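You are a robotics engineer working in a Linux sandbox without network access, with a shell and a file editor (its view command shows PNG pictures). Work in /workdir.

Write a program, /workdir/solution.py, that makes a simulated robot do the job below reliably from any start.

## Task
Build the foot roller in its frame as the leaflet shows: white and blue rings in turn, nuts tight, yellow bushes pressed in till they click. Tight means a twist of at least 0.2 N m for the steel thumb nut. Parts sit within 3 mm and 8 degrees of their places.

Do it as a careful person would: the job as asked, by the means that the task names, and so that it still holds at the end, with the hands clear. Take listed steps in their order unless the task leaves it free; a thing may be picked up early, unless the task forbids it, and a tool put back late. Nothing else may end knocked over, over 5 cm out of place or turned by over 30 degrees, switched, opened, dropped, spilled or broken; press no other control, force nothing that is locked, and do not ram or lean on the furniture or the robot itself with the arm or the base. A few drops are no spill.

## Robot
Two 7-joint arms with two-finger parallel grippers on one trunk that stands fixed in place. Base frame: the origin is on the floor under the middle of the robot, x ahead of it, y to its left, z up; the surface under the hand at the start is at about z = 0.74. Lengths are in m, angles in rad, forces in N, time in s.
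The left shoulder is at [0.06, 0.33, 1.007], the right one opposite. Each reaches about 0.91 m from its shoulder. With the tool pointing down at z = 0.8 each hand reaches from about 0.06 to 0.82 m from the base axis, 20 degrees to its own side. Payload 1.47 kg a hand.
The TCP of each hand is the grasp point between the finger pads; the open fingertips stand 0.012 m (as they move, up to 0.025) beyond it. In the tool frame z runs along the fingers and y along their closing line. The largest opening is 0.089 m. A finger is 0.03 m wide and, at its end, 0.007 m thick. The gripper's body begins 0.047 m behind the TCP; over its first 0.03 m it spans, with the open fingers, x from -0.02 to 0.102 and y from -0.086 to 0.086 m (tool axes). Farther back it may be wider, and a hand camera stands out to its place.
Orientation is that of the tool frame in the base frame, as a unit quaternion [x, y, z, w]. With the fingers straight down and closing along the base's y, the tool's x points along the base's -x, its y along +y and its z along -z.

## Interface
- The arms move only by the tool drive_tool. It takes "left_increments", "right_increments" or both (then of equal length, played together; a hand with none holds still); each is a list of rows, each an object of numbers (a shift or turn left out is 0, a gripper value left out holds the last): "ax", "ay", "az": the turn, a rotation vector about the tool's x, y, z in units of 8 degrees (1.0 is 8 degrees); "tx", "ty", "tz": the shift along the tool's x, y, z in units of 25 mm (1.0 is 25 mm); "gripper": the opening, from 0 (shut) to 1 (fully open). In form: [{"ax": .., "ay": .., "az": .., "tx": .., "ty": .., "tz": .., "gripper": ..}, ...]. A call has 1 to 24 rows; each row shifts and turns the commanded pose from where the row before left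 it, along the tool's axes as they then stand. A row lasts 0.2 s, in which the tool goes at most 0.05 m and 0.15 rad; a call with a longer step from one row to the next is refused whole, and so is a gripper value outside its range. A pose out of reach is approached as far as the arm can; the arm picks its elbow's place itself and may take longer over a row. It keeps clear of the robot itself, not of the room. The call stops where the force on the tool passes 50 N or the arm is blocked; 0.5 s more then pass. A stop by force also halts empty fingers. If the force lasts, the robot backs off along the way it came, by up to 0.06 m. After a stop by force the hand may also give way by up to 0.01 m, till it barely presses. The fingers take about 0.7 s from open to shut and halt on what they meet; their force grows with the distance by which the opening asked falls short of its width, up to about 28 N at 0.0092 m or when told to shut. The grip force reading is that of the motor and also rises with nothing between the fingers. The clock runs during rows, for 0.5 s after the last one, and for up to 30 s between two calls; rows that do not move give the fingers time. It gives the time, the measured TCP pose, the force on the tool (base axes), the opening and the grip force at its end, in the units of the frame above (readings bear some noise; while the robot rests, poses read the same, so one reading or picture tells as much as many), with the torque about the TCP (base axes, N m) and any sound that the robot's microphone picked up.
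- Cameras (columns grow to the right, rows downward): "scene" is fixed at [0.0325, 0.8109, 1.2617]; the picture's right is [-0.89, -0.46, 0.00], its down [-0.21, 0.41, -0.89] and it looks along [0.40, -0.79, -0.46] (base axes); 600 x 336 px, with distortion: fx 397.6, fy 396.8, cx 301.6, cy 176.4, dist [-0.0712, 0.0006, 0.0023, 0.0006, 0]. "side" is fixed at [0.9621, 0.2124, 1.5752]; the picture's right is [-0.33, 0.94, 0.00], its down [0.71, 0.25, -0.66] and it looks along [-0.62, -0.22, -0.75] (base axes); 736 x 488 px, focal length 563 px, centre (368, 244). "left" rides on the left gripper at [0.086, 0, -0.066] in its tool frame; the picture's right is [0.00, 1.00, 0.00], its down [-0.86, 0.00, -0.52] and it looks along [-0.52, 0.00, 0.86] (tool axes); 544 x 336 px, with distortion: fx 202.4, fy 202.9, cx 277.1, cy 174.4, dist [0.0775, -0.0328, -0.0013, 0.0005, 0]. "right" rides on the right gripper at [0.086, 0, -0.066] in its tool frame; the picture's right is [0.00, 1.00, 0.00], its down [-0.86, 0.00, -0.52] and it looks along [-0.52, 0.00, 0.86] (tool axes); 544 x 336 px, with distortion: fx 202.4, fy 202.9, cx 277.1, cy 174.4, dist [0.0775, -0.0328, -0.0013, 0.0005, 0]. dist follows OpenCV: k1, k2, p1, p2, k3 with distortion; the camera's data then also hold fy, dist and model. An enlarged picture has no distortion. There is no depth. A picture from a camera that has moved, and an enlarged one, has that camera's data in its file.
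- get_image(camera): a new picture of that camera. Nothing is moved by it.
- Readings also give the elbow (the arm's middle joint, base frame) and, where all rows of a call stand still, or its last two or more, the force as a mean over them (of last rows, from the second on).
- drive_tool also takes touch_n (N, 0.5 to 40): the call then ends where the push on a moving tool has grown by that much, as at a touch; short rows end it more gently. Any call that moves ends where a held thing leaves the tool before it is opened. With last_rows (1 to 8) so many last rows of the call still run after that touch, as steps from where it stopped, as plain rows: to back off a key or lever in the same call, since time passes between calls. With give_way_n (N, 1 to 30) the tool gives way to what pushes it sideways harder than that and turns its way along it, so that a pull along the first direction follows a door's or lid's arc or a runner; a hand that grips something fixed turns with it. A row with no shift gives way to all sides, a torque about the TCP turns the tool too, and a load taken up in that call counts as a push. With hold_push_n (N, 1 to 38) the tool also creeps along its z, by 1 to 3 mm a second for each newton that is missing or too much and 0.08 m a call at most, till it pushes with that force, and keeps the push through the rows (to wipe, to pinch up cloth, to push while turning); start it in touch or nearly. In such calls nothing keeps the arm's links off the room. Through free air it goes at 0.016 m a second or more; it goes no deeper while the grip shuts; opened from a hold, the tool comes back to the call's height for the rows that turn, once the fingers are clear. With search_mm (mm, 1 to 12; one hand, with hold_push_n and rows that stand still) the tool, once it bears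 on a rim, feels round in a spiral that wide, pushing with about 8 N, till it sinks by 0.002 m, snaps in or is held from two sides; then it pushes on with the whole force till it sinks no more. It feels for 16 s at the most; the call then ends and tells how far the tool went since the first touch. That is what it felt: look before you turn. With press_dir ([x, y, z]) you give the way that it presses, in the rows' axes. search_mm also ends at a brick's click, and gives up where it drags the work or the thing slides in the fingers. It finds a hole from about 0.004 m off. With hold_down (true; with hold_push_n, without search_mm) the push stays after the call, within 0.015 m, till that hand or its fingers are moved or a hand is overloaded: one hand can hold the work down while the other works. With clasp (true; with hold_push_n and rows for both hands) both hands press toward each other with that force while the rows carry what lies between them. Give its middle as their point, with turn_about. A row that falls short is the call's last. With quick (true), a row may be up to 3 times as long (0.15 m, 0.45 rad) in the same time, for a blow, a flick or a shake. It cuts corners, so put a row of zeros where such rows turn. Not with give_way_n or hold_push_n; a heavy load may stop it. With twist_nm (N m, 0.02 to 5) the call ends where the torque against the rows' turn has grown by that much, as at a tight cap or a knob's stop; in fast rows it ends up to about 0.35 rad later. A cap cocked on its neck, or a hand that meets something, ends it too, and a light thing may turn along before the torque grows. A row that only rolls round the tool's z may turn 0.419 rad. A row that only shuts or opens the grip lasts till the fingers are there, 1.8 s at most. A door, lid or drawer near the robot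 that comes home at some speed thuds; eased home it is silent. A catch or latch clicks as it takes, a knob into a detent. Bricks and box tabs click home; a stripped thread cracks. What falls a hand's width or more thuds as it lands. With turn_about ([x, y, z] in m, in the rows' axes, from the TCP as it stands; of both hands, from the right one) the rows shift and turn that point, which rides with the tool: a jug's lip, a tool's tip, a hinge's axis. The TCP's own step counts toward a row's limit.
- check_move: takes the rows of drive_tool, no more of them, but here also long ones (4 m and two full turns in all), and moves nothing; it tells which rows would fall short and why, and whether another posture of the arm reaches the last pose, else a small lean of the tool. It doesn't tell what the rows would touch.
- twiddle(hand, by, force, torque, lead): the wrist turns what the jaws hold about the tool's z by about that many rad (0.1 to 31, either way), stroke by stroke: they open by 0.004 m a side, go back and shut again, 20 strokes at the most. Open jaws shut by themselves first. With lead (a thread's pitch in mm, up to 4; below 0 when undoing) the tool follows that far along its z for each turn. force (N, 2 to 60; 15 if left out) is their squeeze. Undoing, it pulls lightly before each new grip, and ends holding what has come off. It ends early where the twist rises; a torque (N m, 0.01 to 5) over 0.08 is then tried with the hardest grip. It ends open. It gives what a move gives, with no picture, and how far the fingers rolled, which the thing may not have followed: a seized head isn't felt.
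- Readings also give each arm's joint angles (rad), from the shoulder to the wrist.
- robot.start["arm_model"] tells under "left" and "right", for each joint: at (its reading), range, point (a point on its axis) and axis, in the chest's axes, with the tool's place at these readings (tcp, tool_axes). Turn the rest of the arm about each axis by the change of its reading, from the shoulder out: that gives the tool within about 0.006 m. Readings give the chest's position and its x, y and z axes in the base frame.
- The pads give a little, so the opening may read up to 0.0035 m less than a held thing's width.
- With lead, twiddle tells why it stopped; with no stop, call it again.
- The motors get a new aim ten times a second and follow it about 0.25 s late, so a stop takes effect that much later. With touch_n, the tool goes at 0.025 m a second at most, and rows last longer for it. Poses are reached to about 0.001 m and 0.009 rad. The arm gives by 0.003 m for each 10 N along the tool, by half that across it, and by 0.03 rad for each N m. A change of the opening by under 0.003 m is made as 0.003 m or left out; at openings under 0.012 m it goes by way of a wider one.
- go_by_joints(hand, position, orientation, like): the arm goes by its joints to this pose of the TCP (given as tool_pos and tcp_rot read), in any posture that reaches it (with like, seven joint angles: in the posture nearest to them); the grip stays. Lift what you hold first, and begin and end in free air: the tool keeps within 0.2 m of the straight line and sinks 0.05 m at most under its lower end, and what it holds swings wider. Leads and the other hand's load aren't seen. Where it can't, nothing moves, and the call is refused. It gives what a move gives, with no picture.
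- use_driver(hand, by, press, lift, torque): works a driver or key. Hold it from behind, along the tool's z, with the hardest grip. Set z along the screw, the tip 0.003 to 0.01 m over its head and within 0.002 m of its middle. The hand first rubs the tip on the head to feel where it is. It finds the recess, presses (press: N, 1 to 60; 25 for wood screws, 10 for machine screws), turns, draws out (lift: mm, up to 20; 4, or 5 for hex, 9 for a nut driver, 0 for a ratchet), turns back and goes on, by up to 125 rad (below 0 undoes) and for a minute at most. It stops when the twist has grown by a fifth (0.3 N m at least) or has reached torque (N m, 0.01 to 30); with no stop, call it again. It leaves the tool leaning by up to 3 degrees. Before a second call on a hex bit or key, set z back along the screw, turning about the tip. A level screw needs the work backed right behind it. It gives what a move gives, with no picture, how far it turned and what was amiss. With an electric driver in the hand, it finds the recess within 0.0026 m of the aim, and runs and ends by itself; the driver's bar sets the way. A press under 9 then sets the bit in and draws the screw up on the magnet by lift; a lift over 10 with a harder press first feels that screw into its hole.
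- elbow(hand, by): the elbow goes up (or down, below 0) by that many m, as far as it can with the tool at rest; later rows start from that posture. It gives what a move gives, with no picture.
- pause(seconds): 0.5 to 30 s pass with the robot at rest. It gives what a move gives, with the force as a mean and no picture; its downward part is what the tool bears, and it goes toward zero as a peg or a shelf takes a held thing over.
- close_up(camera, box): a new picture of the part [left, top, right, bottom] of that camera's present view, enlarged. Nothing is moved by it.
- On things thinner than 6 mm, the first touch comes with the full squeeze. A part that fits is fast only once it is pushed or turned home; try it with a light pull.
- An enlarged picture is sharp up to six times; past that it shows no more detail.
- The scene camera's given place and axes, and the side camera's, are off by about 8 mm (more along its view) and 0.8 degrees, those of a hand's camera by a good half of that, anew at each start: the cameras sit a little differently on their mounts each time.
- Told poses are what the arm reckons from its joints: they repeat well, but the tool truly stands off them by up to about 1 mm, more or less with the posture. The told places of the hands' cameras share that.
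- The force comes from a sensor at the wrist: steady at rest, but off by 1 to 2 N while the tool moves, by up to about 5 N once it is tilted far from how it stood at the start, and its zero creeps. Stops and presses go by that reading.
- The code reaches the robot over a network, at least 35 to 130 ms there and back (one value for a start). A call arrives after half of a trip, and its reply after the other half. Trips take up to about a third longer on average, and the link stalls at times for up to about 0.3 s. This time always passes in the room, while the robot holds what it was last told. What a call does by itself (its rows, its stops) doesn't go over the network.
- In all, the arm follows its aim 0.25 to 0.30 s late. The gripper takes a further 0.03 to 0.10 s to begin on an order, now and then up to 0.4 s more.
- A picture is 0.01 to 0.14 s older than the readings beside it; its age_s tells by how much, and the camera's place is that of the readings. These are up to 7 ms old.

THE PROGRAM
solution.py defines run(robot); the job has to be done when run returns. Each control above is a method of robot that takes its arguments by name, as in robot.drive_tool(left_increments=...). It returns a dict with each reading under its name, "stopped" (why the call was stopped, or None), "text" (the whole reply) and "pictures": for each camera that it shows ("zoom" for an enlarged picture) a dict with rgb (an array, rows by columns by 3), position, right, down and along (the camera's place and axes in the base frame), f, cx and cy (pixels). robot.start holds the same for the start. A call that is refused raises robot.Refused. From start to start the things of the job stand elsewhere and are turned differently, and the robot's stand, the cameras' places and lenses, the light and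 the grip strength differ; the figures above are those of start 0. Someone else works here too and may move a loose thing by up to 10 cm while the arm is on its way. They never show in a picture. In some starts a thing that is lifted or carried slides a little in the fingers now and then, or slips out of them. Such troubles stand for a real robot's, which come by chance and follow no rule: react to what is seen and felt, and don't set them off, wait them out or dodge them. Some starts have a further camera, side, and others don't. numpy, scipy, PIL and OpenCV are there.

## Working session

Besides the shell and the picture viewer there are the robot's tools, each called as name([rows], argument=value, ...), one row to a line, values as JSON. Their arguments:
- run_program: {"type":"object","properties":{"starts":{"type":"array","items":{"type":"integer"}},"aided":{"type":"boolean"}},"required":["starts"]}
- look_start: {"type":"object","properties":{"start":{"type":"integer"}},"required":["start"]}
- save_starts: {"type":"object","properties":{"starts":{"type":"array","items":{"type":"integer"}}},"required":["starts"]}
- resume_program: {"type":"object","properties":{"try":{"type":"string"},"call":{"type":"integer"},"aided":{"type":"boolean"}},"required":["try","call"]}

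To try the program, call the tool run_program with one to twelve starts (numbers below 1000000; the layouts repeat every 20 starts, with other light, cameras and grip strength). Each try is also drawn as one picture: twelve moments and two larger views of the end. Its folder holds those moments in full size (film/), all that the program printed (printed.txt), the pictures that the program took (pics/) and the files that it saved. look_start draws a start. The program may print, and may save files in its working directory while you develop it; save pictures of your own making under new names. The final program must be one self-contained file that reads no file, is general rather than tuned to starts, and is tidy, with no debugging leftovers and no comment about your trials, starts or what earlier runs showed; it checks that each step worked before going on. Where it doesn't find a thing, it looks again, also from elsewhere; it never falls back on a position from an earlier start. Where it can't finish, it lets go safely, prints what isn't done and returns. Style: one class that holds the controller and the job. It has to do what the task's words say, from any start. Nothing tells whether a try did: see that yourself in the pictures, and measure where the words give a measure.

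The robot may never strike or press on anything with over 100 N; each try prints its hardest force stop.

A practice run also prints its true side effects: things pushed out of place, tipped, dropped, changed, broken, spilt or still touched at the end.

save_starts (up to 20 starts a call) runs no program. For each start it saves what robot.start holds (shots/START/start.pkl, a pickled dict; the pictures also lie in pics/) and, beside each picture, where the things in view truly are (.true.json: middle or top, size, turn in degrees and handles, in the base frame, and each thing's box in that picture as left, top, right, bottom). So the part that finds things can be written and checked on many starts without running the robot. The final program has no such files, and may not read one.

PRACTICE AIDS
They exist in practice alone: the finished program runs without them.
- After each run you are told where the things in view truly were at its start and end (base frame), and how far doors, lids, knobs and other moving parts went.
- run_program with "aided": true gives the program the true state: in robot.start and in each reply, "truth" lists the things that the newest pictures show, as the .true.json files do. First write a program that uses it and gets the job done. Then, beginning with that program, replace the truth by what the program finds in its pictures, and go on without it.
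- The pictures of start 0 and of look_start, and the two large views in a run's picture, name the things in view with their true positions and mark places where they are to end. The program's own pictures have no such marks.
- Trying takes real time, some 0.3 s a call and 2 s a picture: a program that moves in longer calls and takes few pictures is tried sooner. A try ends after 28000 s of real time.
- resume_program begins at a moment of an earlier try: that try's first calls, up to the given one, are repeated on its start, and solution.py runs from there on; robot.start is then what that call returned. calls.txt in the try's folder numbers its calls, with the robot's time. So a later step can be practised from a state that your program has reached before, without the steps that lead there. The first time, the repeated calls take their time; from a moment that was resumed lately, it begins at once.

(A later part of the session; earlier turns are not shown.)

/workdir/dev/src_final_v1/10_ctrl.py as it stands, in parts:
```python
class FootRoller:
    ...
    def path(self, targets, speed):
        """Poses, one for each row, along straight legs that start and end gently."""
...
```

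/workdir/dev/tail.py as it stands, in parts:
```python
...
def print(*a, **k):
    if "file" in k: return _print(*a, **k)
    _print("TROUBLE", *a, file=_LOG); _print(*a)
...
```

run_program(starts=[129,134,135,136,137,138,139,149])

```text
start 129: the program ran to its end; ended at 1355 s after 539 calls; force stops 0; side effects: none; picture: runs/043_start129/film.png
truly, at the start (base frame, m): hexagon shaft middle [0.325, -0.065, 0.815], turned -90.0 degrees; knobbed ring middle [0.56, 0.315, 0.749], turned -43.0 degrees; ribbed ring middle [0.509, -0.306, 0.749], turned 74.0 degrees; knobbed ring middle [0.556, -0.166, 0.749], turned 156.0 degrees; ribbed ring middle [0.62, -0.416, 0.749], turned 20.0 degrees; knobbed ring middle [0.312, 0.103, 0.749], turned -101.0 degrees; hexagon shaft middle [0.325, -0.135, 0.815], turned -90.0 degrees; ribbed ring middle [0.389, -0.37, 0.749], turned 146.0 degrees; knobbed ring middle [0.647, 0.164, 0.749], turned 29.0 degrees; ribbed ring middle [0.506, -0.515, 0.749], turned 52.0 degrees; knobbed ring middle [0.435, 0.071, 0.749], turned 68.0 degrees; ribbed ring middle [0.29, -0.357, 0.749], turned -140.0 degrees; side plate middle [0.35, 0.244, 0.745], turned 115.0 degrees; flanged bush middle [0.348, -0.241, 0.748], turned 57.0 degrees; steel thumb nut middle [0.436, -0.477, 0.747], turned 81.0 degrees; flanged bush middle [0.258, -0.301, 0.748], turned 98.0 degrees
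truly, at the end (base frame, m): hexagon shaft middle [0.455, -0.07, 0.823], turned -90.0 degrees; knobbed ring middle [0.455, -0.07, 0.853], turned -60.0 degrees; ribbed ring middle [0.455, -0.13, 0.781], turned 119.0 degrees; knobbed ring middle [0.455, -0.07, 0.781], turned -180.0 degrees; ribbed ring middle [0.455, -0.07, 0.835], turned 59.0 degrees; knobbed ring middle [0.455, -0.07, 0.817], turned -60.0 degrees; hexagon shaft middle [0.455, -0.13, 0.823], turned -90.0 degrees; ribbed ring middle [0.455, -0.07, 0.799], turned -180.0 degrees; knobbed ring middle [0.455, -0.129, 0.835], turned -1.0 degrees; ribbed ring middle [0.455, -0.13, 0.853], turned 119.0 degrees; knobbed ring middle [0.455, -0.13, 0.799], turned 119.0 degrees; ribbed ring middle [0.455, -0.13, 0.817], turned -121.0 degrees; side plate middle [0.455, -0.1, 0.869], turned 90.0 degrees; flanged bush middle [0.455, -0.07, 0.877], turned 87.0 degrees; steel thumb nut middle [0.455, -0.176, 0.882], turned 144.0 degrees; flanged bush middle [0.455, -0.13, 0.877], turned 143.0 degrees
Trying again: the white ring has slipped out of the fingers.
Trying again: the top plate has slipped out of the fingers.
Trying again: the thumb nut has slipped out of the fingers.
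fitted 17 calls 539

start 134: the program ran to its end; ended at 1670 s after 680 calls; force stops 0; side effects: none; picture: runs/043_start134/film.png
truly, at the start (base frame, m): hexagon shaft middle [0.375, -0.065, 0.815], turned -90.0 degrees; knobbed ring middle [0.522, 0.238, 0.749], turned 158.0 degrees; ribbed ring middle [0.363, -0.554, 0.749], turned 2.0 degrees; knobbed ring middle [0.685, 0.175, 0.749], turned 21.0 degrees; ribbed ring middle [0.574, -0.374, 0.749], turned -162.0 degrees; knobbed ring middle [0.422, 0.047, 0.749], turned 165.0 degrees; hexagon shaft middle [0.375, -0.135, 0.815], turned -90.0 degrees; ribbed ring middle [0.498, -0.344, 0.749], turned 148.0 degrees; knobbed ring middle [0.596, 0.058, 0.749], turned -3.0 degrees; ribbed ring middle [0.343, -0.289, 0.749], turned 60.0 degrees; knobbed ring middle [0.434, 0.341, 0.749], turned -64.0 degrees; ribbed ring middle [0.559, -0.236, 0.749], turned 71.0 degrees; side plate middle [0.342, 0.197, 0.745], turned -92.0 degrees; flanged bush middle [0.569, -0.033, 0.748], turned -144.0 degrees; steel thumb nut middle [0.621, -0.256, 0.747], turned 15.0 degrees; flanged bush middle [0.398, -0.42, 0.748], turned 25.0 degrees
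truly, at the end (base frame, m): hexagon shaft middle [0.505, -0.07, 0.823], turned -90.0 degrees; knobbed ring middle [0.506, -0.13, 0.835], turned 120.0 degrees; ribbed ring middle [0.505, -0.13, 0.853], turned 179.0 degrees; knobbed ring middle [0.506, -0.07, 0.817], turned 60.0 degrees; ribbed ring middle [0.505, -0.07, 0.835], turned -121.0 degrees; knobbed ring middle [0.505, -0.07, 0.781], turned 118.0 degrees; hexagon shaft middle [0.505, -0.13, 0.823], turned -90.0 degrees; ribbed ring middle [0.505, -0.07, 0.799], turned -60.0 degrees; knobbed ring middle [0.505, -0.13, 0.799], turned 0.0 degrees; ribbed ring middle [0.505, -0.13, 0.817], turned 60.0 degrees; knobbed ring middle [0.506, -0.07, 0.853], turned -119.0 degrees; ribbed ring middle [0.505, -0.13, 0.781], turned 60.0 degrees; side plate middle [0.505, -0.099, 0.869], turned -90.0 degrees; flanged bush middle [0.505, -0.069, 0.877], turned -11.0 degrees; steel thumb nut middle [0.505, -0.024, 0.882], turned 35.0 degrees; flanged bush middle [0.505, -0.129, 0.877], turned 101.0 degrees
Trying again: the blue ring is no longer where it was.
Trying again: the blue ring has slipped out of the fingers.
Trying again: the blue ring has slipped out of the fingers.
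Trying again: the blue ring has slipped out of the fingers.
Trying again: the blue ring has slipped out of the fingers.
Trying again: the white ring has slipped out of the fingers.
Trying again: the thumb nut has slipped out of the fingers.
Trying again: the yellow bush has slipped out of the fingers.
fitted 17 calls 680

start 135: the program ran to its end; ended at 1028 s after 395 calls; force stops 0; side effects: none; picture: runs/043_start135/film.png
truly, at the start (base frame, m): hexagon shaft middle [0.375, 0.135, 0.815], turned -90.0 degrees; knobbed ring middle [0.366, 0.289, 0.749], turned 59.0 degrees; ribbed ring middle [0.459, -0.075, 0.749], turned 60.0 degrees; knobbed ring middle [0.573, 0.309, 0.749], turned -38.0 degrees; ribbed ring middle [0.431, -0.358, 0.749], turned -29.0 degrees; knobbed ring middle [0.53, 0.395, 0.749], turned -149.0 degrees; hexagon shaft middle [0.375, 0.065, 0.815], turned -90.0 degrees; ribbed ring middle [0.368, -0.127, 0.749], turned -65.0 degrees; knobbed ring middle [0.462, 0.303, 0.749], turned -179.0 degrees; ribbed ring middle [0.457, -0.23, 0.749], turned 105.0 degrees; knobbed ring middle [0.639, 0.446, 0.749], turned 138.0 degrees; ribbed ring middle [0.604, -0.001, 0.749], turned 97.0 degrees; side plate middle [0.403, 0.435, 0.745], turned 94.0 degrees; flanged bush middle [0.583, 0.197, 0.748], turned -32.0 degrees; steel thumb nut middle [0.588, -0.09, 0.747], turned 77.0 degrees; flanged bush middle [0.372, 0.224, 0.748], turned 4.0 degrees
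truly, at the end (base frame, m): hexagon shaft middle [0.506, 0.13, 0.823], turned -90.0 degrees; knobbed ring middle [0.505, 0.13, 0.817], turned 60.0 degrees; ribbed ring middle [0.505, 0.13, 0.799], turned 0.0 degrees; knobbed ring middle [0.505, 0.069, 0.799], turned -64.0 degrees; ribbed ring middle [0.505, 0.069, 0.853], turned -2.0 degrees; knobbed ring middle [0.505, 0.069, 0.835], turned 177.0 degrees; hexagon shaft middle [0.505, 0.07, 0.823], turned -92.0 degrees; ribbed ring middle [0.505, 0.07, 0.817], turned -61.0 degrees; knobbed ring middle [0.505, 0.13, 0.781], turned 180.0 degrees; ribbed ring middle [0.505, 0.13, 0.835], turned 120.0 degrees; knobbed ring middle [0.505, 0.13, 0.853], turned 60.0 degrees; ribbed ring middle [0.505, 0.069, 0.781], turned 116.0 degrees; side plate middle [0.506, 0.099, 0.869], turned 90.0 degrees; flanged bush middle [0.506, 0.129, 0.877], turned -146.0 degrees; steel thumb nut middle [0.505, 0.024, 0.882], turned 92.0 degrees; flanged bush middle [0.506, 0.069, 0.877], turned -34.0 degrees
Trying again: the blue ring is no longer where it was.
fitted 17 calls 395

start 136: the program ran to its end; ended at 1098 s after 398 calls; force stops 0; side effects: none; picture: runs/043_start136/film.png
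truly, at the start (base frame, m): hexagon shaft middle [0.325, -0.015, 0.815], turned -90.0 degrees; knobbed ring middle [0.545, -0.025, 0.749], turned -87.0 degrees; ribbed ring middle [0.548, 0.095, 0.749], turned 120.0 degrees; knobbed ring middle [0.566, 0.19, 0.749], turned 89.0 degrees; ribbed ring middle [0.397, -0.201, 0.749], turned 127.0 degrees; knobbed ring middle [0.534, 0.374, 0.749], turned -62.0 degrees; hexagon shaft middle [0.325, -0.085, 0.815], turned -90.0 degrees; ribbed ring middle [0.425, -0.294, 0.749], turned 29.0 degrees; knobbed ring middle [0.69, 0.278, 0.749], turned -179.0 degrees; ribbed ring middle [0.349, -0.481, 0.749], turned 80.0 degrees; knobbed ring middle [0.32, 0.22, 0.749], turned -166.0 degrees; ribbed ring middle [0.541, -0.32, 0.749], turned -147.0 degrees; side plate middle [0.444, 0.165, 0.745], turned -81.0 degrees; flanged bush middle [0.312, -0.178, 0.748], turned 21.0 degrees; steel thumb nut middle [0.521, -0.2, 0.747], turned -179.0 degrees; flanged bush middle [0.376, -0.005, 0.748], turned -69.0 degrees
truly, at the end (base frame, m): hexagon shaft middle [0.455, -0.02, 0.823], turned -90.0 degrees; knobbed ring middle [0.455, -0.02, 0.781], turned -60.0 degrees; ribbed ring middle [0.455, -0.02, 0.799], turned 120.0 degrees; knobbed ring middle [0.455, -0.08, 0.799], turned 56.0 degrees; ribbed ring middle [0.455, -0.08, 0.781], turned -59.0 degrees; knobbed ring middle [0.455, -0.02, 0.853], turned -120.0 degrees; hexagon shaft middle [0.455, -0.08, 0.823], turned -90.0 degrees; ribbed ring middle [0.455, -0.08, 0.817], turned 60.0 degrees; knobbed ring middle [0.455, -0.08, 0.835], turned -180.0 degrees; ribbed ring middle [0.455, -0.08, 0.853], turned 120.0 degrees; knobbed ring middle [0.455, -0.02, 0.817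], turned 180.0 degrees; ribbed ring middle [0.455, -0.02, 0.835], turned -120.0 degrees; side plate middle [0.455, -0.05, 0.869], turned -90.0 degrees; flanged bush middle [0.455, -0.08, 0.877], turned 52.0 degrees; steel thumb nut middle [0.455, 0.026, 0.882], turned -126.0 degrees; flanged bush middle [0.455, -0.02, 0.877], turned -83.0 degrees
Trying again: the blue ring is no longer where it was.
fitted 17 calls 398

start 137: the program ran to its end; ended at 955 s after 513 calls; force stops 0; side effects: none; picture: runs/043_start137/film.png
truly, at the start (base frame, m): hexagon shaft middle [0.475, -0.015, 0.815], turned -90.0 degrees; knobbed ring middle [0.567, 0.32, 0.749], turned -13.0 degrees; ribbed ring middle [0.736, 0.044, 0.749], turned 56.0 degrees; knobbed ring middle [0.633, 0.099, 0.749], turned 96.0 degrees; ribbed ring middle [0.605, -0.488, 0.749], turned -80.0 degrees; knobbed ring middle [0.729, 0.136, 0.749], turned -47.0 degrees; hexagon shaft middle [0.475, -0.085, 0.815], turned -90.0 degrees; ribbed ring middle [0.757, -0.328, 0.749], turned -176.0 degrees; knobbed ring middle [0.796, 0.301, 0.749], turned -155.0 degrees; ribbed ring middle [0.728, -0.209, 0.749], turned -140.0 degrees; knobbed ring middle [0.657, 0.408, 0.749], turned -45.0 degrees; ribbed ring middle [0.571, -0.354, 0.749], turned -126.0 degrees; side plate middle [0.508, 0.16, 0.745], turned -55.0 degrees; flanged bush middle [0.428, -0.167, 0.748], turned 32.0 degrees; steel thumb nut middle [0.613, -0.252, 0.747], turned -23.0 degrees; flanged bush middle [0.586, -0.183, 0.748], turned -173.0 degrees
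truly, at the end (base frame, m): hexagon shaft middle [0.577, -0.002, 0.761], turned -74.0 degrees; knobbed ring middle [0.567, 0.32, 0.749], turned -13.0 degrees; ribbed ring middle [0.736, 0.044, 0.749], turned 56.0 degrees; knobbed ring middle [0.633, 0.099, 0.749], turned 96.0 degrees; ribbed ring middle [0.605, -0.488, 0.749], turned -80.0 degrees; knobbed ring middle [0.729, 0.136, 0.749], turned -47.0 degrees; hexagon shaft middle [0.605, -0.02, 0.823], turned -90.0 degrees; ribbed ring middle [0.757, -0.328, 0.749], turned -176.0 degrees; knobbed ring middle [0.796, 0.301, 0.749], turned -155.0 degrees; ribbed ring middle [0.728, -0.209, 0.749], turned -140.0 degrees; knobbed ring middle [0.657, 0.408, 0.749], turned -45.0 degrees; ribbed ring middle [0.571, -0.354, 0.749], turned -126.0 degrees; side plate middle [0.508, 0.16, 0.745], turned -55.0 degrees; flanged bush middle [0.428, -0.167, 0.748], turned 32.0 degrees; steel thumb nut middle [0.613, -0.252, 0.747], turned -23.0 degrees; flanged bush middle [0.586, -0.183, 0.748], turned -173.0 degrees
Trying again: the shaft has slipped out of the fingers.
Trying again: no shaft stands in the shafts' stand.
Trying again: no shaft stands in the shafts' stand.
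Trying again: no shaft stands in the shafts' stand.
Trying again: no shaft stands in the shafts' stand.
Trying again: no shaft stands in the shafts' stand.
Trying again: no shaft stands in the shafts' stand.
Trying again: no shaft stands in the shafts' stand.
Stopped because no shaft stands in the shafts' stand. Not done: shaft, blue ring, white ring, blue ring, white ring, blue ring, white ring, blue ring, white ring, blue ring, white ring, top plate, thumb nut, thumb nut, yellow bush, yellow bush.
fitted 1 calls 513

start 138: the program ran to its end; ended at 1012 s after 374 calls; force stops 0; side effects: none; picture: runs/043_start138/film.png
truly, at the start (base frame, m): hexagon shaft middle [0.425, 0.085, 0.815], turned -90.0 degrees; knobbed ring middle [0.498, 0.43, 0.749], turned -122.0 degrees; ribbed ring middle [0.606, 0.227, 0.749], turned -147.0 degrees; knobbed ring middle [0.435, 0.271, 0.749], turned -171.0 degrees; ribbed ring middle [0.38, -0.074, 0.749], turned -141.0 degrees; knobbed ring middle [0.551, 0.327, 0.749], turned -119.0 degrees; hexagon shaft middle [0.425, 0.015, 0.815], turned -90.0 degrees; ribbed ring middle [0.481, -0.229, 0.749], turned 159.0 degrees; knobbed ring middle [0.464, 0.176, 0.749], turned 178.0 degrees; ribbed ring middle [0.555, -0.276, 0.749], turned 104.0 degrees; knobbed ring middle [0.616, 0.422, 0.749], turned -126.0 degrees; ribbed ring middle [0.446, -0.345, 0.749], turned 99.0 degrees; side plate middle [0.383, 0.411, 0.745], turned -70.0 degrees; flanged bush middle [0.472, -0.15, 0.748], turned 83.0 degrees; steel thumb nut middle [0.672, -0.266, 0.747], turned 71.0 degrees; flanged bush middle [0.475, -0.074, 0.748], turned 110.0 degrees
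truly, at the end (base frame, m): hexagon shaft middle [0.555, 0.081, 0.823], turned -90.0 degrees; knobbed ring middle [0.556, 0.081, 0.853], turned 180.0 degrees; ribbed ring middle [0.555, 0.021, 0.781], turned -179.0 degrees; knobbed ring middle [0.555, 0.02, 0.799], turned -179.0 degrees; ribbed ring middle [0.556, 0.081, 0.799], turned -120.0 degrees; knobbed ring middle [0.556, 0.081, 0.817], turned 180.0 degrees; hexagon shaft middle [0.555, 0.021, 0.823], turned -90.0 degrees; ribbed ring middle [0.555, 0.021, 0.817], turned 180.0 degrees; knobbed ring middle [0.556, 0.081, 0.781], turned 180.0 degrees; ribbed ring middle [0.556, 0.081, 0.835], turned 120.0 degrees; knobbed ring middle [0.555, 0.021, 0.835], turned 180.0 degrees; ribbed ring middle [0.555, 0.021, 0.853], turned 120.0 degrees; side plate middle [0.555, 0.051, 0.869], turned -90.0 degrees; flanged bush middle [0.555, 0.021, 0.877], turned 128.0 degrees; steel thumb nut middle [0.555, 0.127, 0.882], turned 112.0 degrees; flanged bush middle [0.555, 0.081, 0.877], turned -161.0 degrees
Trying again: the blue ring is no longer where it was.
fitted 17 calls 374

start 139: the program ran to its end; ended at 1023 s after 391 calls; force stops 0; side effects: none; picture: runs/043_start139/film.png
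truly, at the start (base frame, m): hexagon shaft middle [0.375, -0.015, 0.815], turned -90.0 degrees; knobbed ring middle [0.526, 0.251, 0.749], turned -124.0 degrees; ribbed ring middle [0.586, -0.188, 0.749], turned -114.0 degrees; knobbed ring middle [0.484, 0.343, 0.749], turned -128.0 degrees; ribbed ring middle [0.49, -0.213, 0.749], turned -177.0 degrees; knobbed ring middle [0.664, 0.282, 0.749], turned 149.0 degrees; hexagon shaft middle [0.375, -0.085, 0.815], turned -90.0 degrees; ribbed ring middle [0.391, -0.548, 0.749], turned -168.0 degrees; knobbed ring middle [0.623, -0.049, 0.749], turned -9.0 degrees; ribbed ring middle [0.435, -0.006, 0.749], turned -128.0 degrees; knobbed ring middle [0.432, 0.115, 0.749], turned -112.0 degrees; ribbed ring middle [0.347, -0.28, 0.749], turned -57.0 degrees; side plate middle [0.326, 0.242, 0.745], turned 95.0 degrees; flanged bush middle [0.439, -0.366, 0.748], turned 148.0 degrees; steel thumb nut middle [0.373, -0.345, 0.747], turned -34.0 degrees; flanged bush middle [0.374, -0.186, 0.748], turned -156.0 degrees
truly, at the end (base frame, m): hexagon shaft middle [0.505, -0.02, 0.823], turned -89.0 degrees; knobbed ring middle [0.505, -0.02, 0.817], turned -116.0 degrees; ribbed ring middle [0.506, -0.02, 0.799], turned -119.0 degrees; knobbed ring middle [0.506, -0.019, 0.853], turned -179.0 degrees; ribbed ring middle [0.506, -0.08, 0.817], turned -121.0 degrees; knobbed ring middle [0.506, -0.08, 0.835], turned 119.0 degrees; hexagon shaft middle [0.505, -0.08, 0.823], turned -91.0 degrees; ribbed ring middle [0.506, -0.08, 0.853], turned -121.0 degrees; knobbed ring middle [0.506, -0.02, 0.781], turned 1.0 degrees; ribbed ring middle [0.506, -0.079, 0.781], turned -121.0 degrees; knobbed ring middle [0.506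, -0.079, 0.799], turned -61.0 degrees; ribbed ring middle [0.506, -0.019, 0.835], turned -59.0 degrees; side plate middle [0.505, -0.05, 0.869], turned 90.0 degrees; flanged bush middle [0.505, -0.08, 0.877], turned -150.0 degrees; steel thumb nut middle [0.505, 0.026, 0.882], turned -69.0 degrees; flanged bush middle [0.505, -0.02, 0.877], turned -124.0 degrees
Trying again: the thumb nut is no longer where it was.
fitted 17 calls 391

start 149: the program ran to its end; ended at 1049 s after 382 calls; force stops 0; side effects: none; picture: runs/043_start149/film.png
truly, at the start (base frame, m): hexagon shaft middle [0.325, -0.065, 0.815], turned -90.0 degrees; knobbed ring middle [0.56, 0.315, 0.749], turned -43.0 degrees; ribbed ring middle [0.509, -0.306, 0.749], turned 74.0 degrees; knobbed ring middle [0.556, -0.166, 0.749], turned 156.0 degrees; ribbed ring middle [0.62, -0.416, 0.749], turned 20.0 degrees; knobbed ring middle [0.312, 0.103, 0.749], turned -101.0 degrees; hexagon shaft middle [0.325, -0.135, 0.815], turned -90.0 degrees; ribbed ring middle [0.389, -0.37, 0.749], turned 146.0 degrees; knobbed ring middle [0.647, 0.164, 0.749], turned 29.0 degrees; ribbed ring middle [0.506, -0.515, 0.749], turned 52.0 degrees; knobbed ring middle [0.435, 0.071, 0.749], turned 68.0 degrees; ribbed ring middle [0.29, -0.357, 0.749], turned -140.0 degrees; side plate middle [0.35, 0.244, 0.745], turned 115.0 degrees; flanged bush middle [0.348, -0.241, 0.748], turned 57.0 degrees; steel thumb nut middle [0.436, -0.477, 0.747], turned 81.0 degrees; flanged bush middle [0.258, -0.301, 0.748], turned 98.0 degrees
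truly, at the end (base frame, m): hexagon shaft middle [0.455, -0.07, 0.823], turned -90.0 degrees; knobbed ring middle [0.455, -0.069, 0.853], turned -60.0 degrees; ribbed ring middle [0.455, -0.13, 0.781], turned 122.0 degrees; knobbed ring middle [0.455, -0.07, 0.781], turned -180.0 degrees; ribbed ring middle [0.455, -0.069, 0.835], turned 60.0 degrees; knobbed ring middle [0.455, -0.07, 0.817], turned -60.0 degrees; hexagon shaft middle [0.455, -0.13, 0.823], turned -89.0 degrees; ribbed ring middle [0.455, -0.07, 0.799], turned -180.0 degrees; knobbed ring middle [0.455, -0.13, 0.835], turned 1.0 degrees; ribbed ring middle [0.455, -0.13, 0.853], turned 121.0 degrees; knobbed ring middle [0.455, -0.13, 0.799], turned 62.0 degrees; ribbed ring middle [0.455, -0.13, 0.817], turned -119.0 degrees; side plate middle [0.455, -0.099, 0.869], turned 90.0 degrees; flanged bush middle [0.455, -0.069, 0.877], turned 80.0 degrees; steel thumb nut middle [0.455, -0.176, 0.882], turned 148.0 degrees; flanged bush middle [0.455, -0.129, 0.877], turned 154.0 degrees
fitted 17 calls 382
```

```bash
cd /workdir; sed -n '/^ADD 0/,$p' runs/043_start137/log.txt | head -48 | cut -c1-240; for r in runs/043_*; do grep -h "settle_frame" $r/log.txt | cut -c1-100; python3 dev/st.py $(basename $r) 10 >/dev/null; done; diff <(cat dev/src_shaft_wip/*.py) <(cat dev/src_before_shaft/*.py) | head -30
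```

```text
ADD 0 shaft 30 call 53
  #54 drive l t110 r17  p[476.3, -13.3, 939.6] F[0.0, 0.0, 0.0] M[0.0, 0.0, 0.0] g88.7 q[0.1, 0.3, 0.7, 1.8, -0.2, 1.1, -0.7] 
 fit19 locate_shaft shaft 0.92 d[-2.4, 1.5, -0.6, 0.0, 0.0, 0.0] at[474.5, -15.4, 882.4]
 plan left yaw90 lean0 room30 direct True
  #56 drive l t113 r5  p[473.7, -15.4, 928.4] F[0.0, -0.2, 0.0] M[0.02, -0.01, 0.01] g23.6 q[0.1, 0.3, 0.7, 1.8, -0.2, 1.1, -0.7] 
 fit20 close_on shaft 0.97 d[-0.0, -0.0, -0.2, 0.0, 0.0, 0.0] at[474.5, -15.4, 882.2]
  #58 drive l t114 r1  p[474.8, -15.7, 913.2] F[0.3, 0.1, -0.2] M[-0.03, 0.04, 0.01] g23.6 q[0.1, 0.3, 0.7, 1.8, -0.2, 1.0, -0.7] 
  #59 drive l t118 r16 {'touch_n': 6} p[474.7, -15.5, 857.1] F[0.1, -0.1, 0.0] M[0.01, 0.01, 0.0] g23.6 q[0.1, 0.4, 0.7, 1.9, -0.3, 0.9, -0.6] 
  #60 drive l t118 r1  p[474.7, -15.5, 857.0] F[0.1, 0.0, -0.1] M[0.0, -0.02, 0.0] g12.1 q[0.1, 0.4, 0.7, 1.9, -0.3, 0.9, -0.6] 
  #61 drive l t120 r6  p[474.9, -15.3, 892.3] F[0.1, 0.0, -1.4] M[0.01, 0.01, 0.0] g12.1 q[0.1, 0.4, 0.7, 1.9, -0.3, 1.0, -0.7] 
  #62 drive l t123 r13  p[593.5, -19.1, 939.5] F[-0.2, -0.1, -0.2] M[0.02, -0.03, 0.0] g0.0 q[0.2, 0.7, 0.6, 1.2, -0.4, 1.3, -0.8] stopped in row 10 (left hand): the held thing left the tool; the commanded pose is now the measured one
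TROUBLE Trying again: the shaft has slipped out of the fingers.
  #63 drive l t124 r2  p[593.6, -19.4, 939.7] F[-0.1, 0.0, -0.2] M[0.0, -0.03, 0.01] g0.0 q[0.2, 0.7, 0.6, 1.2, -0.4, 1.3, -0.8] 
  #64 drive l t125 r1  p[593.6, -19.4, 939.7] F[-0.1, -0.1, -0.2] M[0.01, -0.02, 0.0] g88.7 q[0.2, 0.7, 0.6, 1.2, -0.4, 1.3, -0.8] 
 things th86(654,384) bl98(572,-354) bl98(758,-328) th96(774,-400) bl93(604,-474) bl91(726,-208) ye90(428,-168) ye80(586,-182) th94(614,-254) wh97(658,408) wh97(730,136) wh97(798,300) wh78(836,58) sh200(476,-83) sh200(474,-15) to83(508,152)
  #66 drive l t128 r4  p[604.1, -19.8, 940.1] F[-0.1, 0.0, -0.2] M[0.0, -0.02, 0.0] g24.5 q[0.2, 0.7, 0.6, 1.2, -0.4, 1.3, -0.8] 
 fit21 on_spindle standing_shaft 0.43 d[-1.3, 0.2, -0.3, 0.1, 1.5, 0.0] at[603.9, -21.0, 765.6]
  #68 drive l t131 r8  p[474.8, -15.1, 940.2] F[0.1, 0.0, 0.0] M[-0.01, 0.01, 0.0] g88.7 q[0.1, 0.3, 0.7, 1.8, -0.2, 1.1, -0.7] 
 fit22 locate_shaft shaft 0.08 d[1.0, 6.8, 0.0, 0.0, 0.0, 0.0] at[467.7, -14.4, 882.2]
  #70 drive l t133 r6  p[475.8, -83.6, 939.9] F[0.1, 0.2, -0.1] M[-0.01, 0.01, 0.0] g88.7 q[0.3, 0.5, 0.7, 1.6, -0.3, 1.2, -0.6] 
 fit23 locate_shaft shaft 0.93 d[-2.4, 1.3, -1.2, 0.0, 0.0, 0.0] at[474.7, -85.4, 881.8]
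 plan left yaw90 lean0 room30 direct True
  #72 drive l t136 r5  p[474.1, -85.7, 928.9] F[0.1, -0.1, -0.1] M[0.02, 0.0, 0.0] g23.6 q[0.3, 0.5, 0.7, 1.6, -0.3, 1.2, -0.6] 
 fit24 close_on shaft 0.96 d[0.1, 0.1, 0.1, 0.0, 0.0, 0.0] at[474.6, -85.4, 882.0]
  #74 drive l t137 r1  p[474.9, -85.4, 913.7] F[-0.3, -0.2, 0.1] M[0.03, -0.05, 0.0] g23.6 q[0.3, 0.5, 0.6, 1.6, -0.3, 1.1, -0.6] 
  #75 drive l t141 r17 {'touch_n': 6} p[474.8, -85.5, 856.2] F[0.1, -0.1, 0.0] M[0.03, 0.0, 0.0] g23.6 q[0.3, 0.6, 0.6, 1.7, -0.4, 1.0, -0.5] 
  #76 drive l t142 r1  p[474.7, -85.5, 856.2] F[0.0, 0.1, -0.1] M[0.0, 0.0, 0.0] g12.1 q[0.3, 0.6, 0.6, 1.7, -0.4, 1.0, -0.5] 
  #77 drive l t143 r6  p[474.5, -85.3, 891.7] F[0.0, -0.1, -1.1] M[0.02, 0.0, 0.0] g12.1 q[0.3, 0.5, 0.6, 1.6, -0.4, 1.1, -0.6] 
  #78 drive l t147 r13  p[604.7, -20.1, 924.3] F[0.0, -0.2, -1.2] M[0.04, -0.01, 0.01] g12.1 q[0.2, 0.7, 0.5, 1.2, -0.4, 1.3, -0.8] 
 fit25 check_held shaft 0.89 d[1.2, 0.4, -0.1, -0.1, 0.0, -0.0] at[604.2, -18.9, 949.2]
  #80 drive l t148 r3  p[605.1, -21.0, 924.0] F[-0.1, -0.1, -1.1] M[0.03, -0.03, 0.0] g12.1 q[0.2, 0.7, 0.5, 1.2, -0.4, 1.3, -0.8] 
  #81 drive l t152 r18 {'touch_n': 10} p[604.9, -21.0, 864.1] F[-1.1, 0.9, 3.3] M[0.07, 0.06, 0.0] g12.1 q[0.2, 0.8, 0.6, 1.3, -0.4, 1.2, -0.8] 
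  #82 drive l t154 r1  p[604.8, -21.0, 864.0] F[-0.1, 0.1, -0.1] M[0.0, -0.01, 0.0] g24.5 q[0.2, 0.8, 0.6, 1.3, -0.4, 1.2, -0.8] 
  #83 drive l t156 r6  p[604.1, -21.0, 937.9] F[0.1, -0.2, -0.2] M[0.04, 0.01, 0.0] g24.5 q[0.2, 0.7, 0.6, 1.2, -0.4, 1.3, -0.8] 
 fit26 on_spindle standing_shaft 0.76 d[-0.9, 0.0, 0.7, 0.1, -0.0, 0.0] at[604.1, -20.7, 766.6]
ADD 1 shaft -30 call 84
  #85 drive l t160 r19  p[331.9, 521.0, 1030.6] F[0.1, -0.4, -0.1] M[0.07, 0.01, 0.0] g24.5 q[-0.6, -0.5, 0.0, 2.3, 0.0, 1.3, -1.4] 
SEARCH_BENCH [0.9] call 85
  #86 drive r t164 r14  p[549.0, -167.9, 1050.0] F[-0.7, -0.4, 0.3] M[0.04, -0.07, -0.03] g88.7 q[0.6, -0.1, -0.4, 2.0, 0.4, 1.0, -1.2] 
 things th86(654,384) ye80(586,-182) wh97(658,408) wh97(730,136) wh97(798,300) wh78(836,58) to83(508,152) wh92(566,318) wh91(634,102) bl96(572,-352) bl85(608,-486) bl98(730,-208) bl95(736,44) bl93(758,-326) ye92(428,-166) th99(614,-252) th9
  #88 drive r t168 r10  p[545.7, -419.0, 1049.9] F[-0.6, -0.4, 0.3] M[0.04, -0.05, 0.0] g88.7 q[0.3, -0.2, -0.6, 2.1, 0.3, 1.0, -1.2] 
 things th86(654,384) wh97(658,408) wh97(730,136) wh97(798,300) wh78(836,58) to83(508,152) wh92(566,318) wh91(634,102) bl95(736,44) bl98(572,-354) bl98(606,-488) bl96(728,-208) bl97(758,-326) ye95(428,-168) ye76(586,-186) th98(614,-250) th9
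  #90 drive r t171 r8  p[695.8, -301.9, 1050.0] F[-1.0, -0.4, 0.2] M[0.04, -0.1, -0.03] g88.7 q[0.3, 0.4, -0.6, 1.4, 0.6, 1.2, -1.3] 
 things th86(654,384) wh97(658,408) wh97(730,136) wh97(798,300) wh78(836,58) to83(508,152) wh92(566,318) wh97(632,102) bl98(572,-354) bl94(608,-486) bl98(730,-208) bl94(736,42) bl98(758,-326) ye95(430,-168) ye94(588,-182) th98(614,-252) th9
  #92 drive r t175 r11  p[395.9, -260.5, 1050.0] F[-0.6, -0.8, 0.7] M[0.06, -0.04, 0.0] g88.7 q[0.4, -0.7, -0.3, 2.5, 0.2, 1.1, -1.0] 
 things th86(654,384) wh97(658,408) wh97(730,136) wh97(798,300) wh78(836,58) to83(508,152) wh92(566,318) wh97(632,102) bl94(736,42) bl98(758,-326) ye95(430,-168) bl97(572,-354) bl88(606,-486) bl92(730,-208) ye94(586,-182) th97(616,-252) th9
  #94 drive r t178 r9  p[330.2, -519.7, 1029.4] F[-0.7, 0.3, 0.3] M[-0.06, -0.09, 0.01] g88.7 q[0.1, -0.6, -0.5, 2.3, -0.3, 1.4, -1.1] 
  #95 drive l t182 r16  p[552.1, 78.0, 1051.6] F[0.1, -0.3, -0.1] M[0.04, 0.01, 0.01] g88.7 q[-1.2, -0.5, 1.6, 1.8, 0.2, 1.0, 0.8] 
 fit9 settle_frame frame 1.00 d[-0.0, 0.3, 0.4, 0.0, 0.0, -0.0] at[454.4, -100.3, 755.5]
 fit18 settle_frame frame 1.00 d[0.3, 1.5, -2.8, 0.0, 0.0, -0.0] at[456.3, -100.6, 752.8]
 fit9 settle_frame frame 1.00 d[0.1, -0.0, -0.3, 0.0, 0.0, -0.0] at[506.1, -100.0, 754.8]
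 fit18 settle_frame frame 1.00 d[0.1, 0.1, -0.3, 0.0, 0.0, -0.0] at[504.4, -99.0, 752.8]
 fit9 settle_frame frame 1.00 d[-0.1, -0.3, -0.4, 0.0, 0.0, 0.0] at[504.3, 99.8, 754.4]
 fit18 settle_frame frame 1.00 d[-0.2, 0.0, -0.3, 0.0, 0.0, 0.0] at[504.2, 99.7, 752.4]
 fit9 settle_frame frame 1.00 d[-0.1, 0.2, 0.1, 0.0, 0.0, 0.0] at[454.4, -50.3, 755.6]
 fit18 settle_frame frame 1.00 d[-0.0, 0.0, -0.0, 0.0, 0.0, 0.0] at[454.6, -49.9, 753.5]
 fit9 settle_frame frame 1.00 d[-0.1, 0.1, 0.0, 0.0, 0.0, 0.0] at[605.2, -49.1, 754.2]
 fit18 settle_frame frame 1.00 d[-0.1, 0.3, -0.8, 0.0, 0.0, 0.0] at[604.2, -49.8, 752.1]
 fit9 settle_frame frame 1.00 d[-0.0, 0.1, 0.3, 0.0, 0.0, 0.0] at[555.9, 49.1, 754.9]
 fit18 settle_frame frame 1.00 d[0.0, 0.1, -0.1, 0.0, 0.0, 0.0] at[555.1, 50.5, 752.8]
 fit9 settle_frame frame 1.00 d[-0.3, 0.1, -0.1, 0.0, 0.0, 0.0] at[504.0, -50.3, 755.5]
 fit18 settle_frame frame 1.00 d[0.1, 0.0, 0.2, 0.0, 0.0, -0.0] at[505.9, -50.6, 753.6]
 fit9 settle_frame frame 1.00 d[-0.0, 0.1, -0.3, 0.0, 0.0, 0.0] at[454.5, -100.0, 755.4]
 fit18 settle_frame frame 1.00 d[-0.1, 0.1, -0.3, 0.0, 0.0, 0.0] at[455.1, -100.0, 752.9]
249,250c249
< SHAFT = part_kind("shaft", shaft_outline, "shiny", 136, (11, 11), 12, 86, 60, 68,
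<                   turned(2.6, (3.94, -68, 68), (6.5, -51, 39), (11.1, -55.2, -51)))
---
> SHAFT = part_kind("shaft", shaft_outline, "shiny", 136, (11, 11), 12, 86, 60)
310d308
<         self.hole = None      # where the shaft at hand stood in the stand, seen from the frame
411c409
<         self.held, self.astray = SimpleNamespace(kind=kind, pose=np.linalg.inv(grip), source=source, chances=0), None
---
>         self.held, self.astray = SimpleNamespace(kind=kind, pose=np.linalg.inv(grip), source=source, mishaps=0), None
1012,1013c1010
<         if tilt_of(place) < 0.5:
<             self.things.append(SimpleNamespace(kind=kind, pose=place, score=0.8))
---
>         self.things.append(SimpleNamespace(kind=kind, pose=place, score=0.8))
1027d1023
<                     self.held.chances = 1
1031c1027
<             elif kind not in (SHAFT, PLATE):
---
>             elif kind.solid:
1035,1045d1030
<     def see_shaft(self, place):
<         """The shaft that stands in the stand near a pose, measured from close by, or None."""
<         self.travel(self.drawn_in(hand_pose((*place[:2, 3], TRAVEL_Z), SIDE[self.hand] * np.pi / 2)), FULL_GAP, rest=2)
<         seen = self.sight(shaft_outline, place, (20 * MM, 20 * MM, 0, 0, 0, 0), (0, 0, MM, 0, 0, 0))
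<         if seen.share < 0.5:
<             return None
<         self.forget(place)
```

View /workdir/runs/043_start137/film.png

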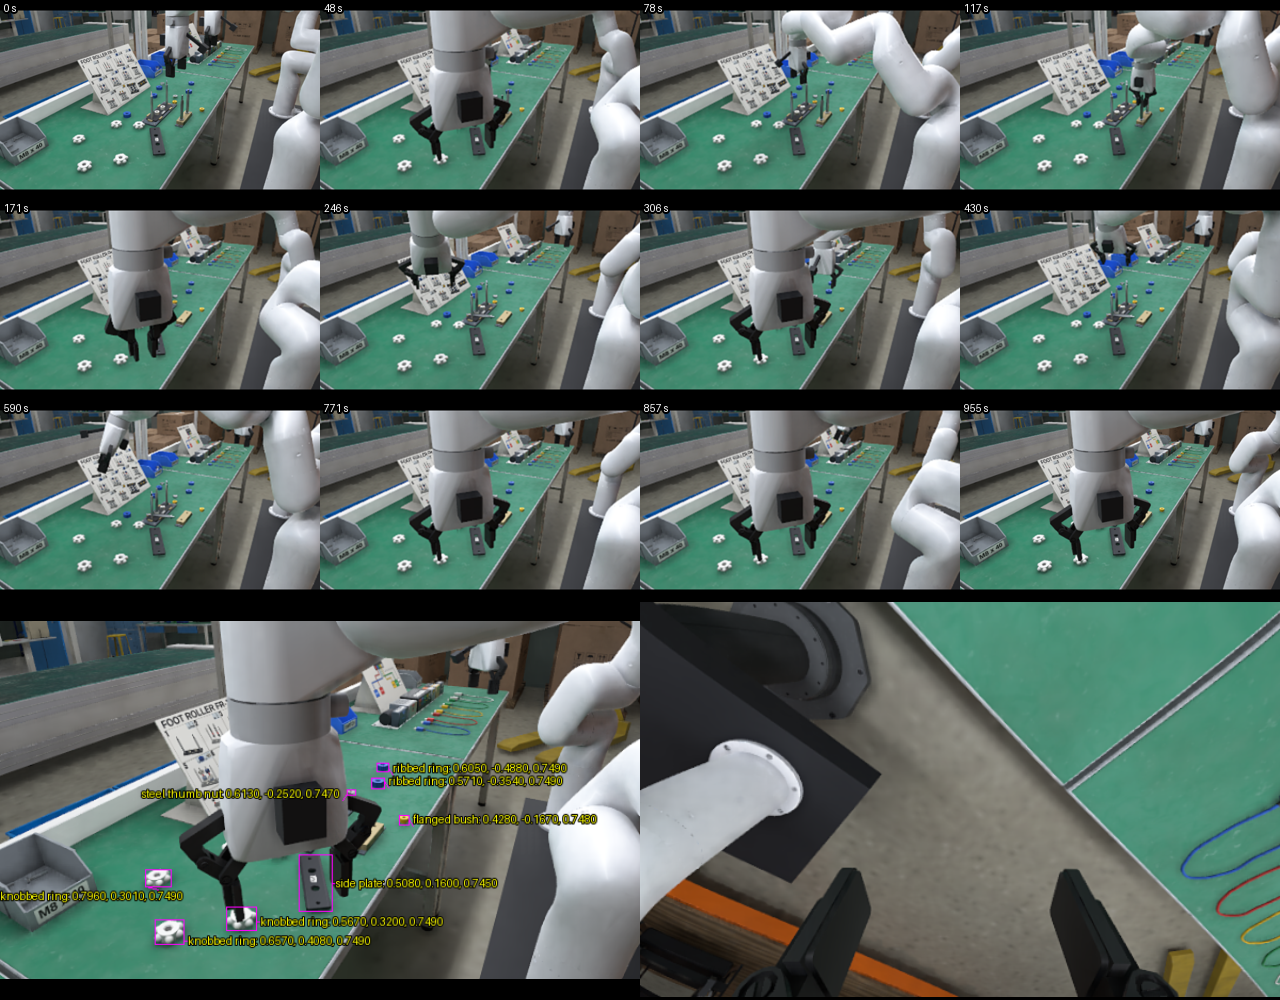

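```bash
cd /workdir; python3 - <<'E'
import glob,re,collections
n=0;c=collections.Counter();withslip=0
for r in sorted(glob.glob('runs/0[1-4]*')):
    try: t=open(r+'/printed.txt').read()
    except: continue
    k=int(r[5:8])
    if k<15 or k in (28,36) : continue
    s=re.findall(r'the (\w+ ?\w*?) has slipped',t)
    n+=1; withslip+=bool(s); c.update(s)
    if 'shaft has slipped' in t: print(r,t.count('shaft has slipped'),t.strip().splitlines()[-2:][0][:110], t.strip().splitlines()[-1][:30])
print(n,withslip,c)
E
diff <(cat dev/src_before_shaft/*.py) <(cat dev/src_shaft_wip/*.py) | grep '^>' | cut -c3- | head -230
```

```text
runs/042_start129 1 Stopped because the white ring is not on its seat. Not done: white ring, blue ring, white ring, top plate, thu fitted 9 calls 344
runs/043_start137 1 Stopped because no shaft stands in the shafts' stand. Not done: shaft, blue ring, white ring, blue ring, white fitted 1 calls 513
140 47 Counter({'blue ring': 58, 'white ring': 42, 'top plate': 38, 'thumb nut': 35, 'yellow bush': 18, 'shaft': 2})
SHAFT = part_kind("shaft", shaft_outline, "shiny", 136, (11, 11), 12, 86, 60, 68,
                  turned(2.6, (3.94, -68, 68), (6.5, -51, 39), (11.1, -55.2, -51)))
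        self.hole = None      # where the shaft at hand stood in the stand, seen from the frame
        self.held, self.astray = SimpleNamespace(kind=kind, pose=np.linalg.inv(grip), source=source, chances=0), None
        if tilt_of(place) < 0.5:
            self.things.append(SimpleNamespace(kind=kind, pose=place, score=0.8))
                    self.held.chances = 1
            elif kind not in (SHAFT, PLATE):
    def see_shaft(self, place):
        """The shaft that stands in the stand near a pose, measured from close by, or None."""
        self.travel(self.drawn_in(hand_pose((*place[:2, 3], TRAVEL_Z), SIDE[self.hand] * np.pi / 2)), FULL_GAP, rest=2)
        seen = self.sight(shaft_outline, place, (20 * MM, 20 * MM, 0, 0, 0, 0), (0, 0, MM, 0, 0, 0))
        if seen.share < 0.5:
            return None
        self.forget(place)
        self.things.append(SimpleNamespace(kind=SHAFT, pose=seen.pose, score=2.0))
        self.hole, self.astray = np.linalg.inv(self.frame) @ seen.pose, None
        return self.things[-1]

        places = [thing.pose for thing in self.things if thing.kind is SHAFT]
        for place in sorted(places, key=lambda place: distance(place, seat)):
            if thing := self.see_shaft(place):
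        self.pick_up(kind, plan, waist)
        return self.put_down(self.hand)

    def pick_up(self, kind, plan, source):
        """Grips a fallen part, as deeply as what it lies on allows, and lifts it."""
        self.pinch(kind, min(kind.height, kind.width) - 8 * MM, plan.width + 5 * MM)
        self.note_grip(kind, plan.grip, source)

    # ------------------------------------------------------------------ a fallen shaft

    def find_lying_shaft(self, near):
        """Looks from above for a shaft that has toppled near a pose, then measures it from four sides."""
        guess = pose((*near[:2, 3], TABLE_Z + 18 * MM), (0, -np.pi / 2, 0))
        for turn in (0, 0.9, -0.9):
            self.look_from_over(guess[:3, 3], HIGH_Z, 0.45, turn)
            view = self.zoom(SHAFT.solid, guess, 0.1)
            places = self.search([view], SHAFT.solid, guess, (0, 0.12, 0.12, np.pi, 0, 0), 2.5 * MM)
            for place in [place for rank, place in enumerate(places)
                          if all(place[:3, 2] @ better[:3, 2] < 0.95 for better in places[:rank])][:3]:
                views = [self.zoom(SHAFT.solid, place, 20 * MM) for _ in self.circle_round(place[:3, 3])]
                seen = self.fit(views, SHAFT.solid, place, (16 * MM, 6 * MM, 10 * MM, 0.06, 0.25, 0), step=2 * MM, fine=MM)
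                if seen.share > 0.5:
                    return seen.pose @ pose(SHAFT.waist * UP)
        raise RuntimeError("the fallen shaft was not found")

    def roomiest(self, hand, grip, places, points):
        """Of some poses for a gripped shaft, the one that leaves the hand most room, or None if none has enough."""
        rooms = [self.room(place @ grip, SHAFT.width + SPARE_GAP, points) if self.reaches(hand, place @ grip) else 0
                 for place in places]
        return places[np.argmax(rooms)] if max(rooms) > 5 * MM else None

    def plan_raising(self, lying):
        """Chooses a hand and a grip for a lying shaft, with its pose in the stand if the hand can lean so far."""
        bench = column(lying @ pose(-SHAFT.waist * UP, (0, np.pi / 2, 0)), (0.15, 0.1), self.frame[2, 3] - FRAME_Z)
        points, options = np.vstack([self.obstacles(), bench]), []
        for depth, turn, lean, bite in product(np.arange(35, 106, 10) * MM, (0, 1), (1.1, 1.3, 1.55, 1.8), (3, 5, 8)):
            tip = (bite * MM - 15 * MM * abs(np.cos(lean))) / np.sin(lean) - fingertip(SHAFT.width)
            grip = hand_pose((0, 0, -depth), 0, lean) @ pose(tip * UP, turn * np.pi * UP)
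            room = self.room(lying @ grip, SHAFT.width + SPARE_GAP, points)
            for hand in (hand for hand in SIDE if room > MM and self.reaches(hand, lying @ grip)):
                holes = [self.frames[hand] @ self.hole @ upright((0, 0, 0), yaw) for yaw in np.arange(24) * 15 * DEG]
                hole = self.roomiest(hand, grip, holes, points) if not turn and depth < 70 * MM and lean < 1.6 else None
                cost = 20 * (hole is None) + 3 * lean - bite / 2 - min(room, 4 * MM) / MM + abs(depth - 55 * MM) / 0.02
                options.append(SimpleNamespace(cost=cost, hand=hand, grip=grip, target=lying @ grip, width=SHAFT.width, hole=hole))
        if not options:
            raise RuntimeError("there is no room to grip the fallen shaft")
        return min(options, key=lambda option: option.cost)

    def open_place(self, grip):
        """A pose on the most open part of the mat in which the hand can lay down a shaft."""
        points = self.obstacles()
        spots, clear = self.bare_spots(points)
        for spot in spots[np.argsort(np.linalg.norm(spots - self.frame[:3, 3], axis=1) - 8 * np.minimum(clear, 0.1))]:
            waists = [upright(spot - (SHAFT.height - 8 * MM) * UP, yaw) for yaw in np.arange(8) * np.pi / 4]
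            places = [waist @ pose(turn=(0, -93 * DEG, 0)) @ pose(SHAFT.waist * UP) for waist in waists]
            if (place := self.roomiest(self.hand, grip, places, points)) is not None:
                return place
        raise RuntimeError("there is no free place for the shaft")

    def rescue_shaft(self):
        """Gets the shaft that has gone astray back into its stand, by way of the open mat if it lies hemmed in."""
        for _ in range(4):
            self.forget(self.frame @ self.hole)
            if self.see_shaft(self.frame @ self.hole):
                return
            lying = self.find_lying_shaft(self.astray.pose)
            plan = self.plan_raising(lying)
            self.use(plan.hand)
            self.pick_up(SHAFT, plan, lying)
            place = self.open_place(plan.grip) if plan.hole is None else plan.hole
            self.move(self.raised(self.aim, HIGH_Z), self.raised(self.tool_for(place), HIGH_Z), self.tool_for(place, 25 * MM))
            for aside in np.vstack([(0, 0), circle(2.5 * MM, corners=6), circle(4.7 * MM, corners=12)]):
                self.move(self.tool_for(shifted(place, (*aside, 0)), 20 * MM), speed=0.05)
                self.feel(self.tool_for(shifted(place, (*aside, 0)), -MM), 3)
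                if self.height_over(place) < 7 * MM:
                    break
                self.move(shifted(self.aim, 6 * MM * UP))
            else:
                raise RuntimeError("the shaft did not go into its stand")
            self.let_go()
            self.hole = self.hole if plan.hole is None else np.linalg.inv(self.frame) @ plan.hole
        raise RuntimeError("the shaft does not stay upright")
            if self.astray and kind is SHAFT:
                self.rescue_shaft()
            elif self.astray and kind.solid:
            self.held.chances -= 1
        elif self.held.chances < 0:
```

```bash
cd /workdir; python3 - <<'E'
import glob,re,collections,os
n=0;c=collections.Counter();withslip=0;tot=0
for r in sorted(glob.glob('runs/0*')):
    try: t=open(r+'/printed.txt').read()
    except: continue
    lg=open(r+'/log.txt').read() if os.path.exists(r+'/log.txt') else ''
    if lg and 'ADD 0' not in lg: continue
    if 'inject' in lg: continue
    calls=open(r+'/calls.txt').read().count('\n')
    s=re.findall(r'the (\w+ ?\w*?) has slipped',t)
    n+=1; withslip+=bool(s); c.update(s)
    if s: print(r[5:],calls,[x.split()[0] for x in s])
print(n,withslip,c)
E
```

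```text
019_start12 423 ['white']
019_start19 465 ['blue', 'white', 'thumb', 'thumb']
019_start8 385 ['blue']
020_start0 377 ['blue', 'blue']
020_start1 1096 ['blue', 'blue', 'blue', 'white', 'blue', 'blue', 'white', 'white', 'thumb']
020_start10 589 ['blue', 'blue', 'blue', 'blue', 'blue', 'white', 'white', 'thumb']
020_start13 796 ['blue', 'blue', 'blue', 'blue', 'blue', 'thumb', 'thumb']
020_start3 858 ['blue', 'blue', 'white', 'white', 'blue', 'blue', 'thumb']
023_start22 417 ['blue']
023_start30 496 ['white', 'blue', 'white', 'top']
023_start37 497 ['thumb']
024_start33 418 ['thumb']
024_start56 438 ['blue']
024_start59 413 ['thumb']
026_start41 671 ['white', 'white', 'blue', 'blue', 'top', 'thumb', 'thumb']
026_start42 824 ['blue', 'blue', 'white', 'blue', 'thumb', 'thumb', 'yellow', 'yellow', 'yellow', 'yellow']
026_start45 723 ['blue', 'white', 'white', 'white', 'blue', 'white', 'thumb']
026_start46 1858 ['white', 'white', 'blue', 'white', 'thumb', 'thumb', 'thumb', 'thumb']
026_start50 899 ['blue', 'blue', 'blue', 'blue', 'white', 'blue', 'white', 'thumb', 'thumb', 'yellow', 'yellow', 'yellow', 'yellow']
026_start51 1988 ['blue', 'blue', 'white', 'blue', 'white', 'white', 'white', 'thumb', 'thumb', 'thumb', 'yellow']
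026_start53 826 ['blue', 'blue', 'white', 'white', 'white', 'thumb', 'yellow', 'yellow', 'yellow']
026_start57 1189 ['blue', 'blue', 'white', 'blue', 'white', 'blue', 'blue', 'blue', 'blue', 'white', 'top', 'thumb', 'thumb', 'yellow', 'yellow', 'yellow', 'yellow']
028_start0 474 ['shaft']
028_start1 938 ['shaft']
028_start2 330 ['shaft', 'shaft']
028_start3 982 ['shaft', 'shaft']
029_start0 740 ['blue', 'top', 'top']
029_start1 396 ['white', 'top', 'top']
029_start2 732 ['top']
029_start3 810 ['top']
029_start4 645 ['top', 'top', 'top']
029_start5 696 ['top']
029_start6 332 ['top', 'top']
029_start7 324 ['top', 'top']
030_start104 661 ['top', 'thumb', 'yellow']
030_start106 532 ['blue', 'white', 'white', 'thumb']
030_start107 438 ['top', 'thumb']
030_start111 415 ['white']
033_start0 510 ['top', 'top', 'top', 'top']
033_start1 597 ['white', 'top', 'top', 'top', 'top', 'top']
033_start2 1049 ['top', 'top', 'top']
033_start3 596 ['top', 'top', 'top', 'top']
036_start10 1371 ['blue', 'blue', 'blue', 'blue', 'blue', 'white', 'white', 'thumb', 'thumb']
036_start11 874 ['blue', 'blue', 'white', 'blue', 'thumb', 'thumb', 'yellow', 'yellow', 'yellow', 'yellow']
036_start8 923 ['blue', 'white', 'white', 'thumb', 'thumb', 'thumb', 'thumb', 'thumb', 'thumb', 'thumb', 'thumb', 'yellow', 'yellow', 'yellow']
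036_start9 622 ['white', 'white', 'white', 'white', 'yellow', 'yellow', 'yellow']
039_start116 449 ['thumb']
039_start117 503 ['top']
041_start126 430 ['thumb']
041_start130 491 ['blue', 'white', 'thumb']
041_start133 443 ['white', 'top']
042_start129 344 ['shaft']
043_start129 539 ['white', 'top', 'thumb']
043_start134 680 ['blue', 'blue', 'blue', 'blue', 'white', 'thumb', 'yellow']
043_start137 513 ['shaft']
144 55 Counter({'blue ring': 67, 'white ring': 51, 'thumb nut': 47, 'top plate': 38, 'yellow bush': 28, 'shaft': 8})
```

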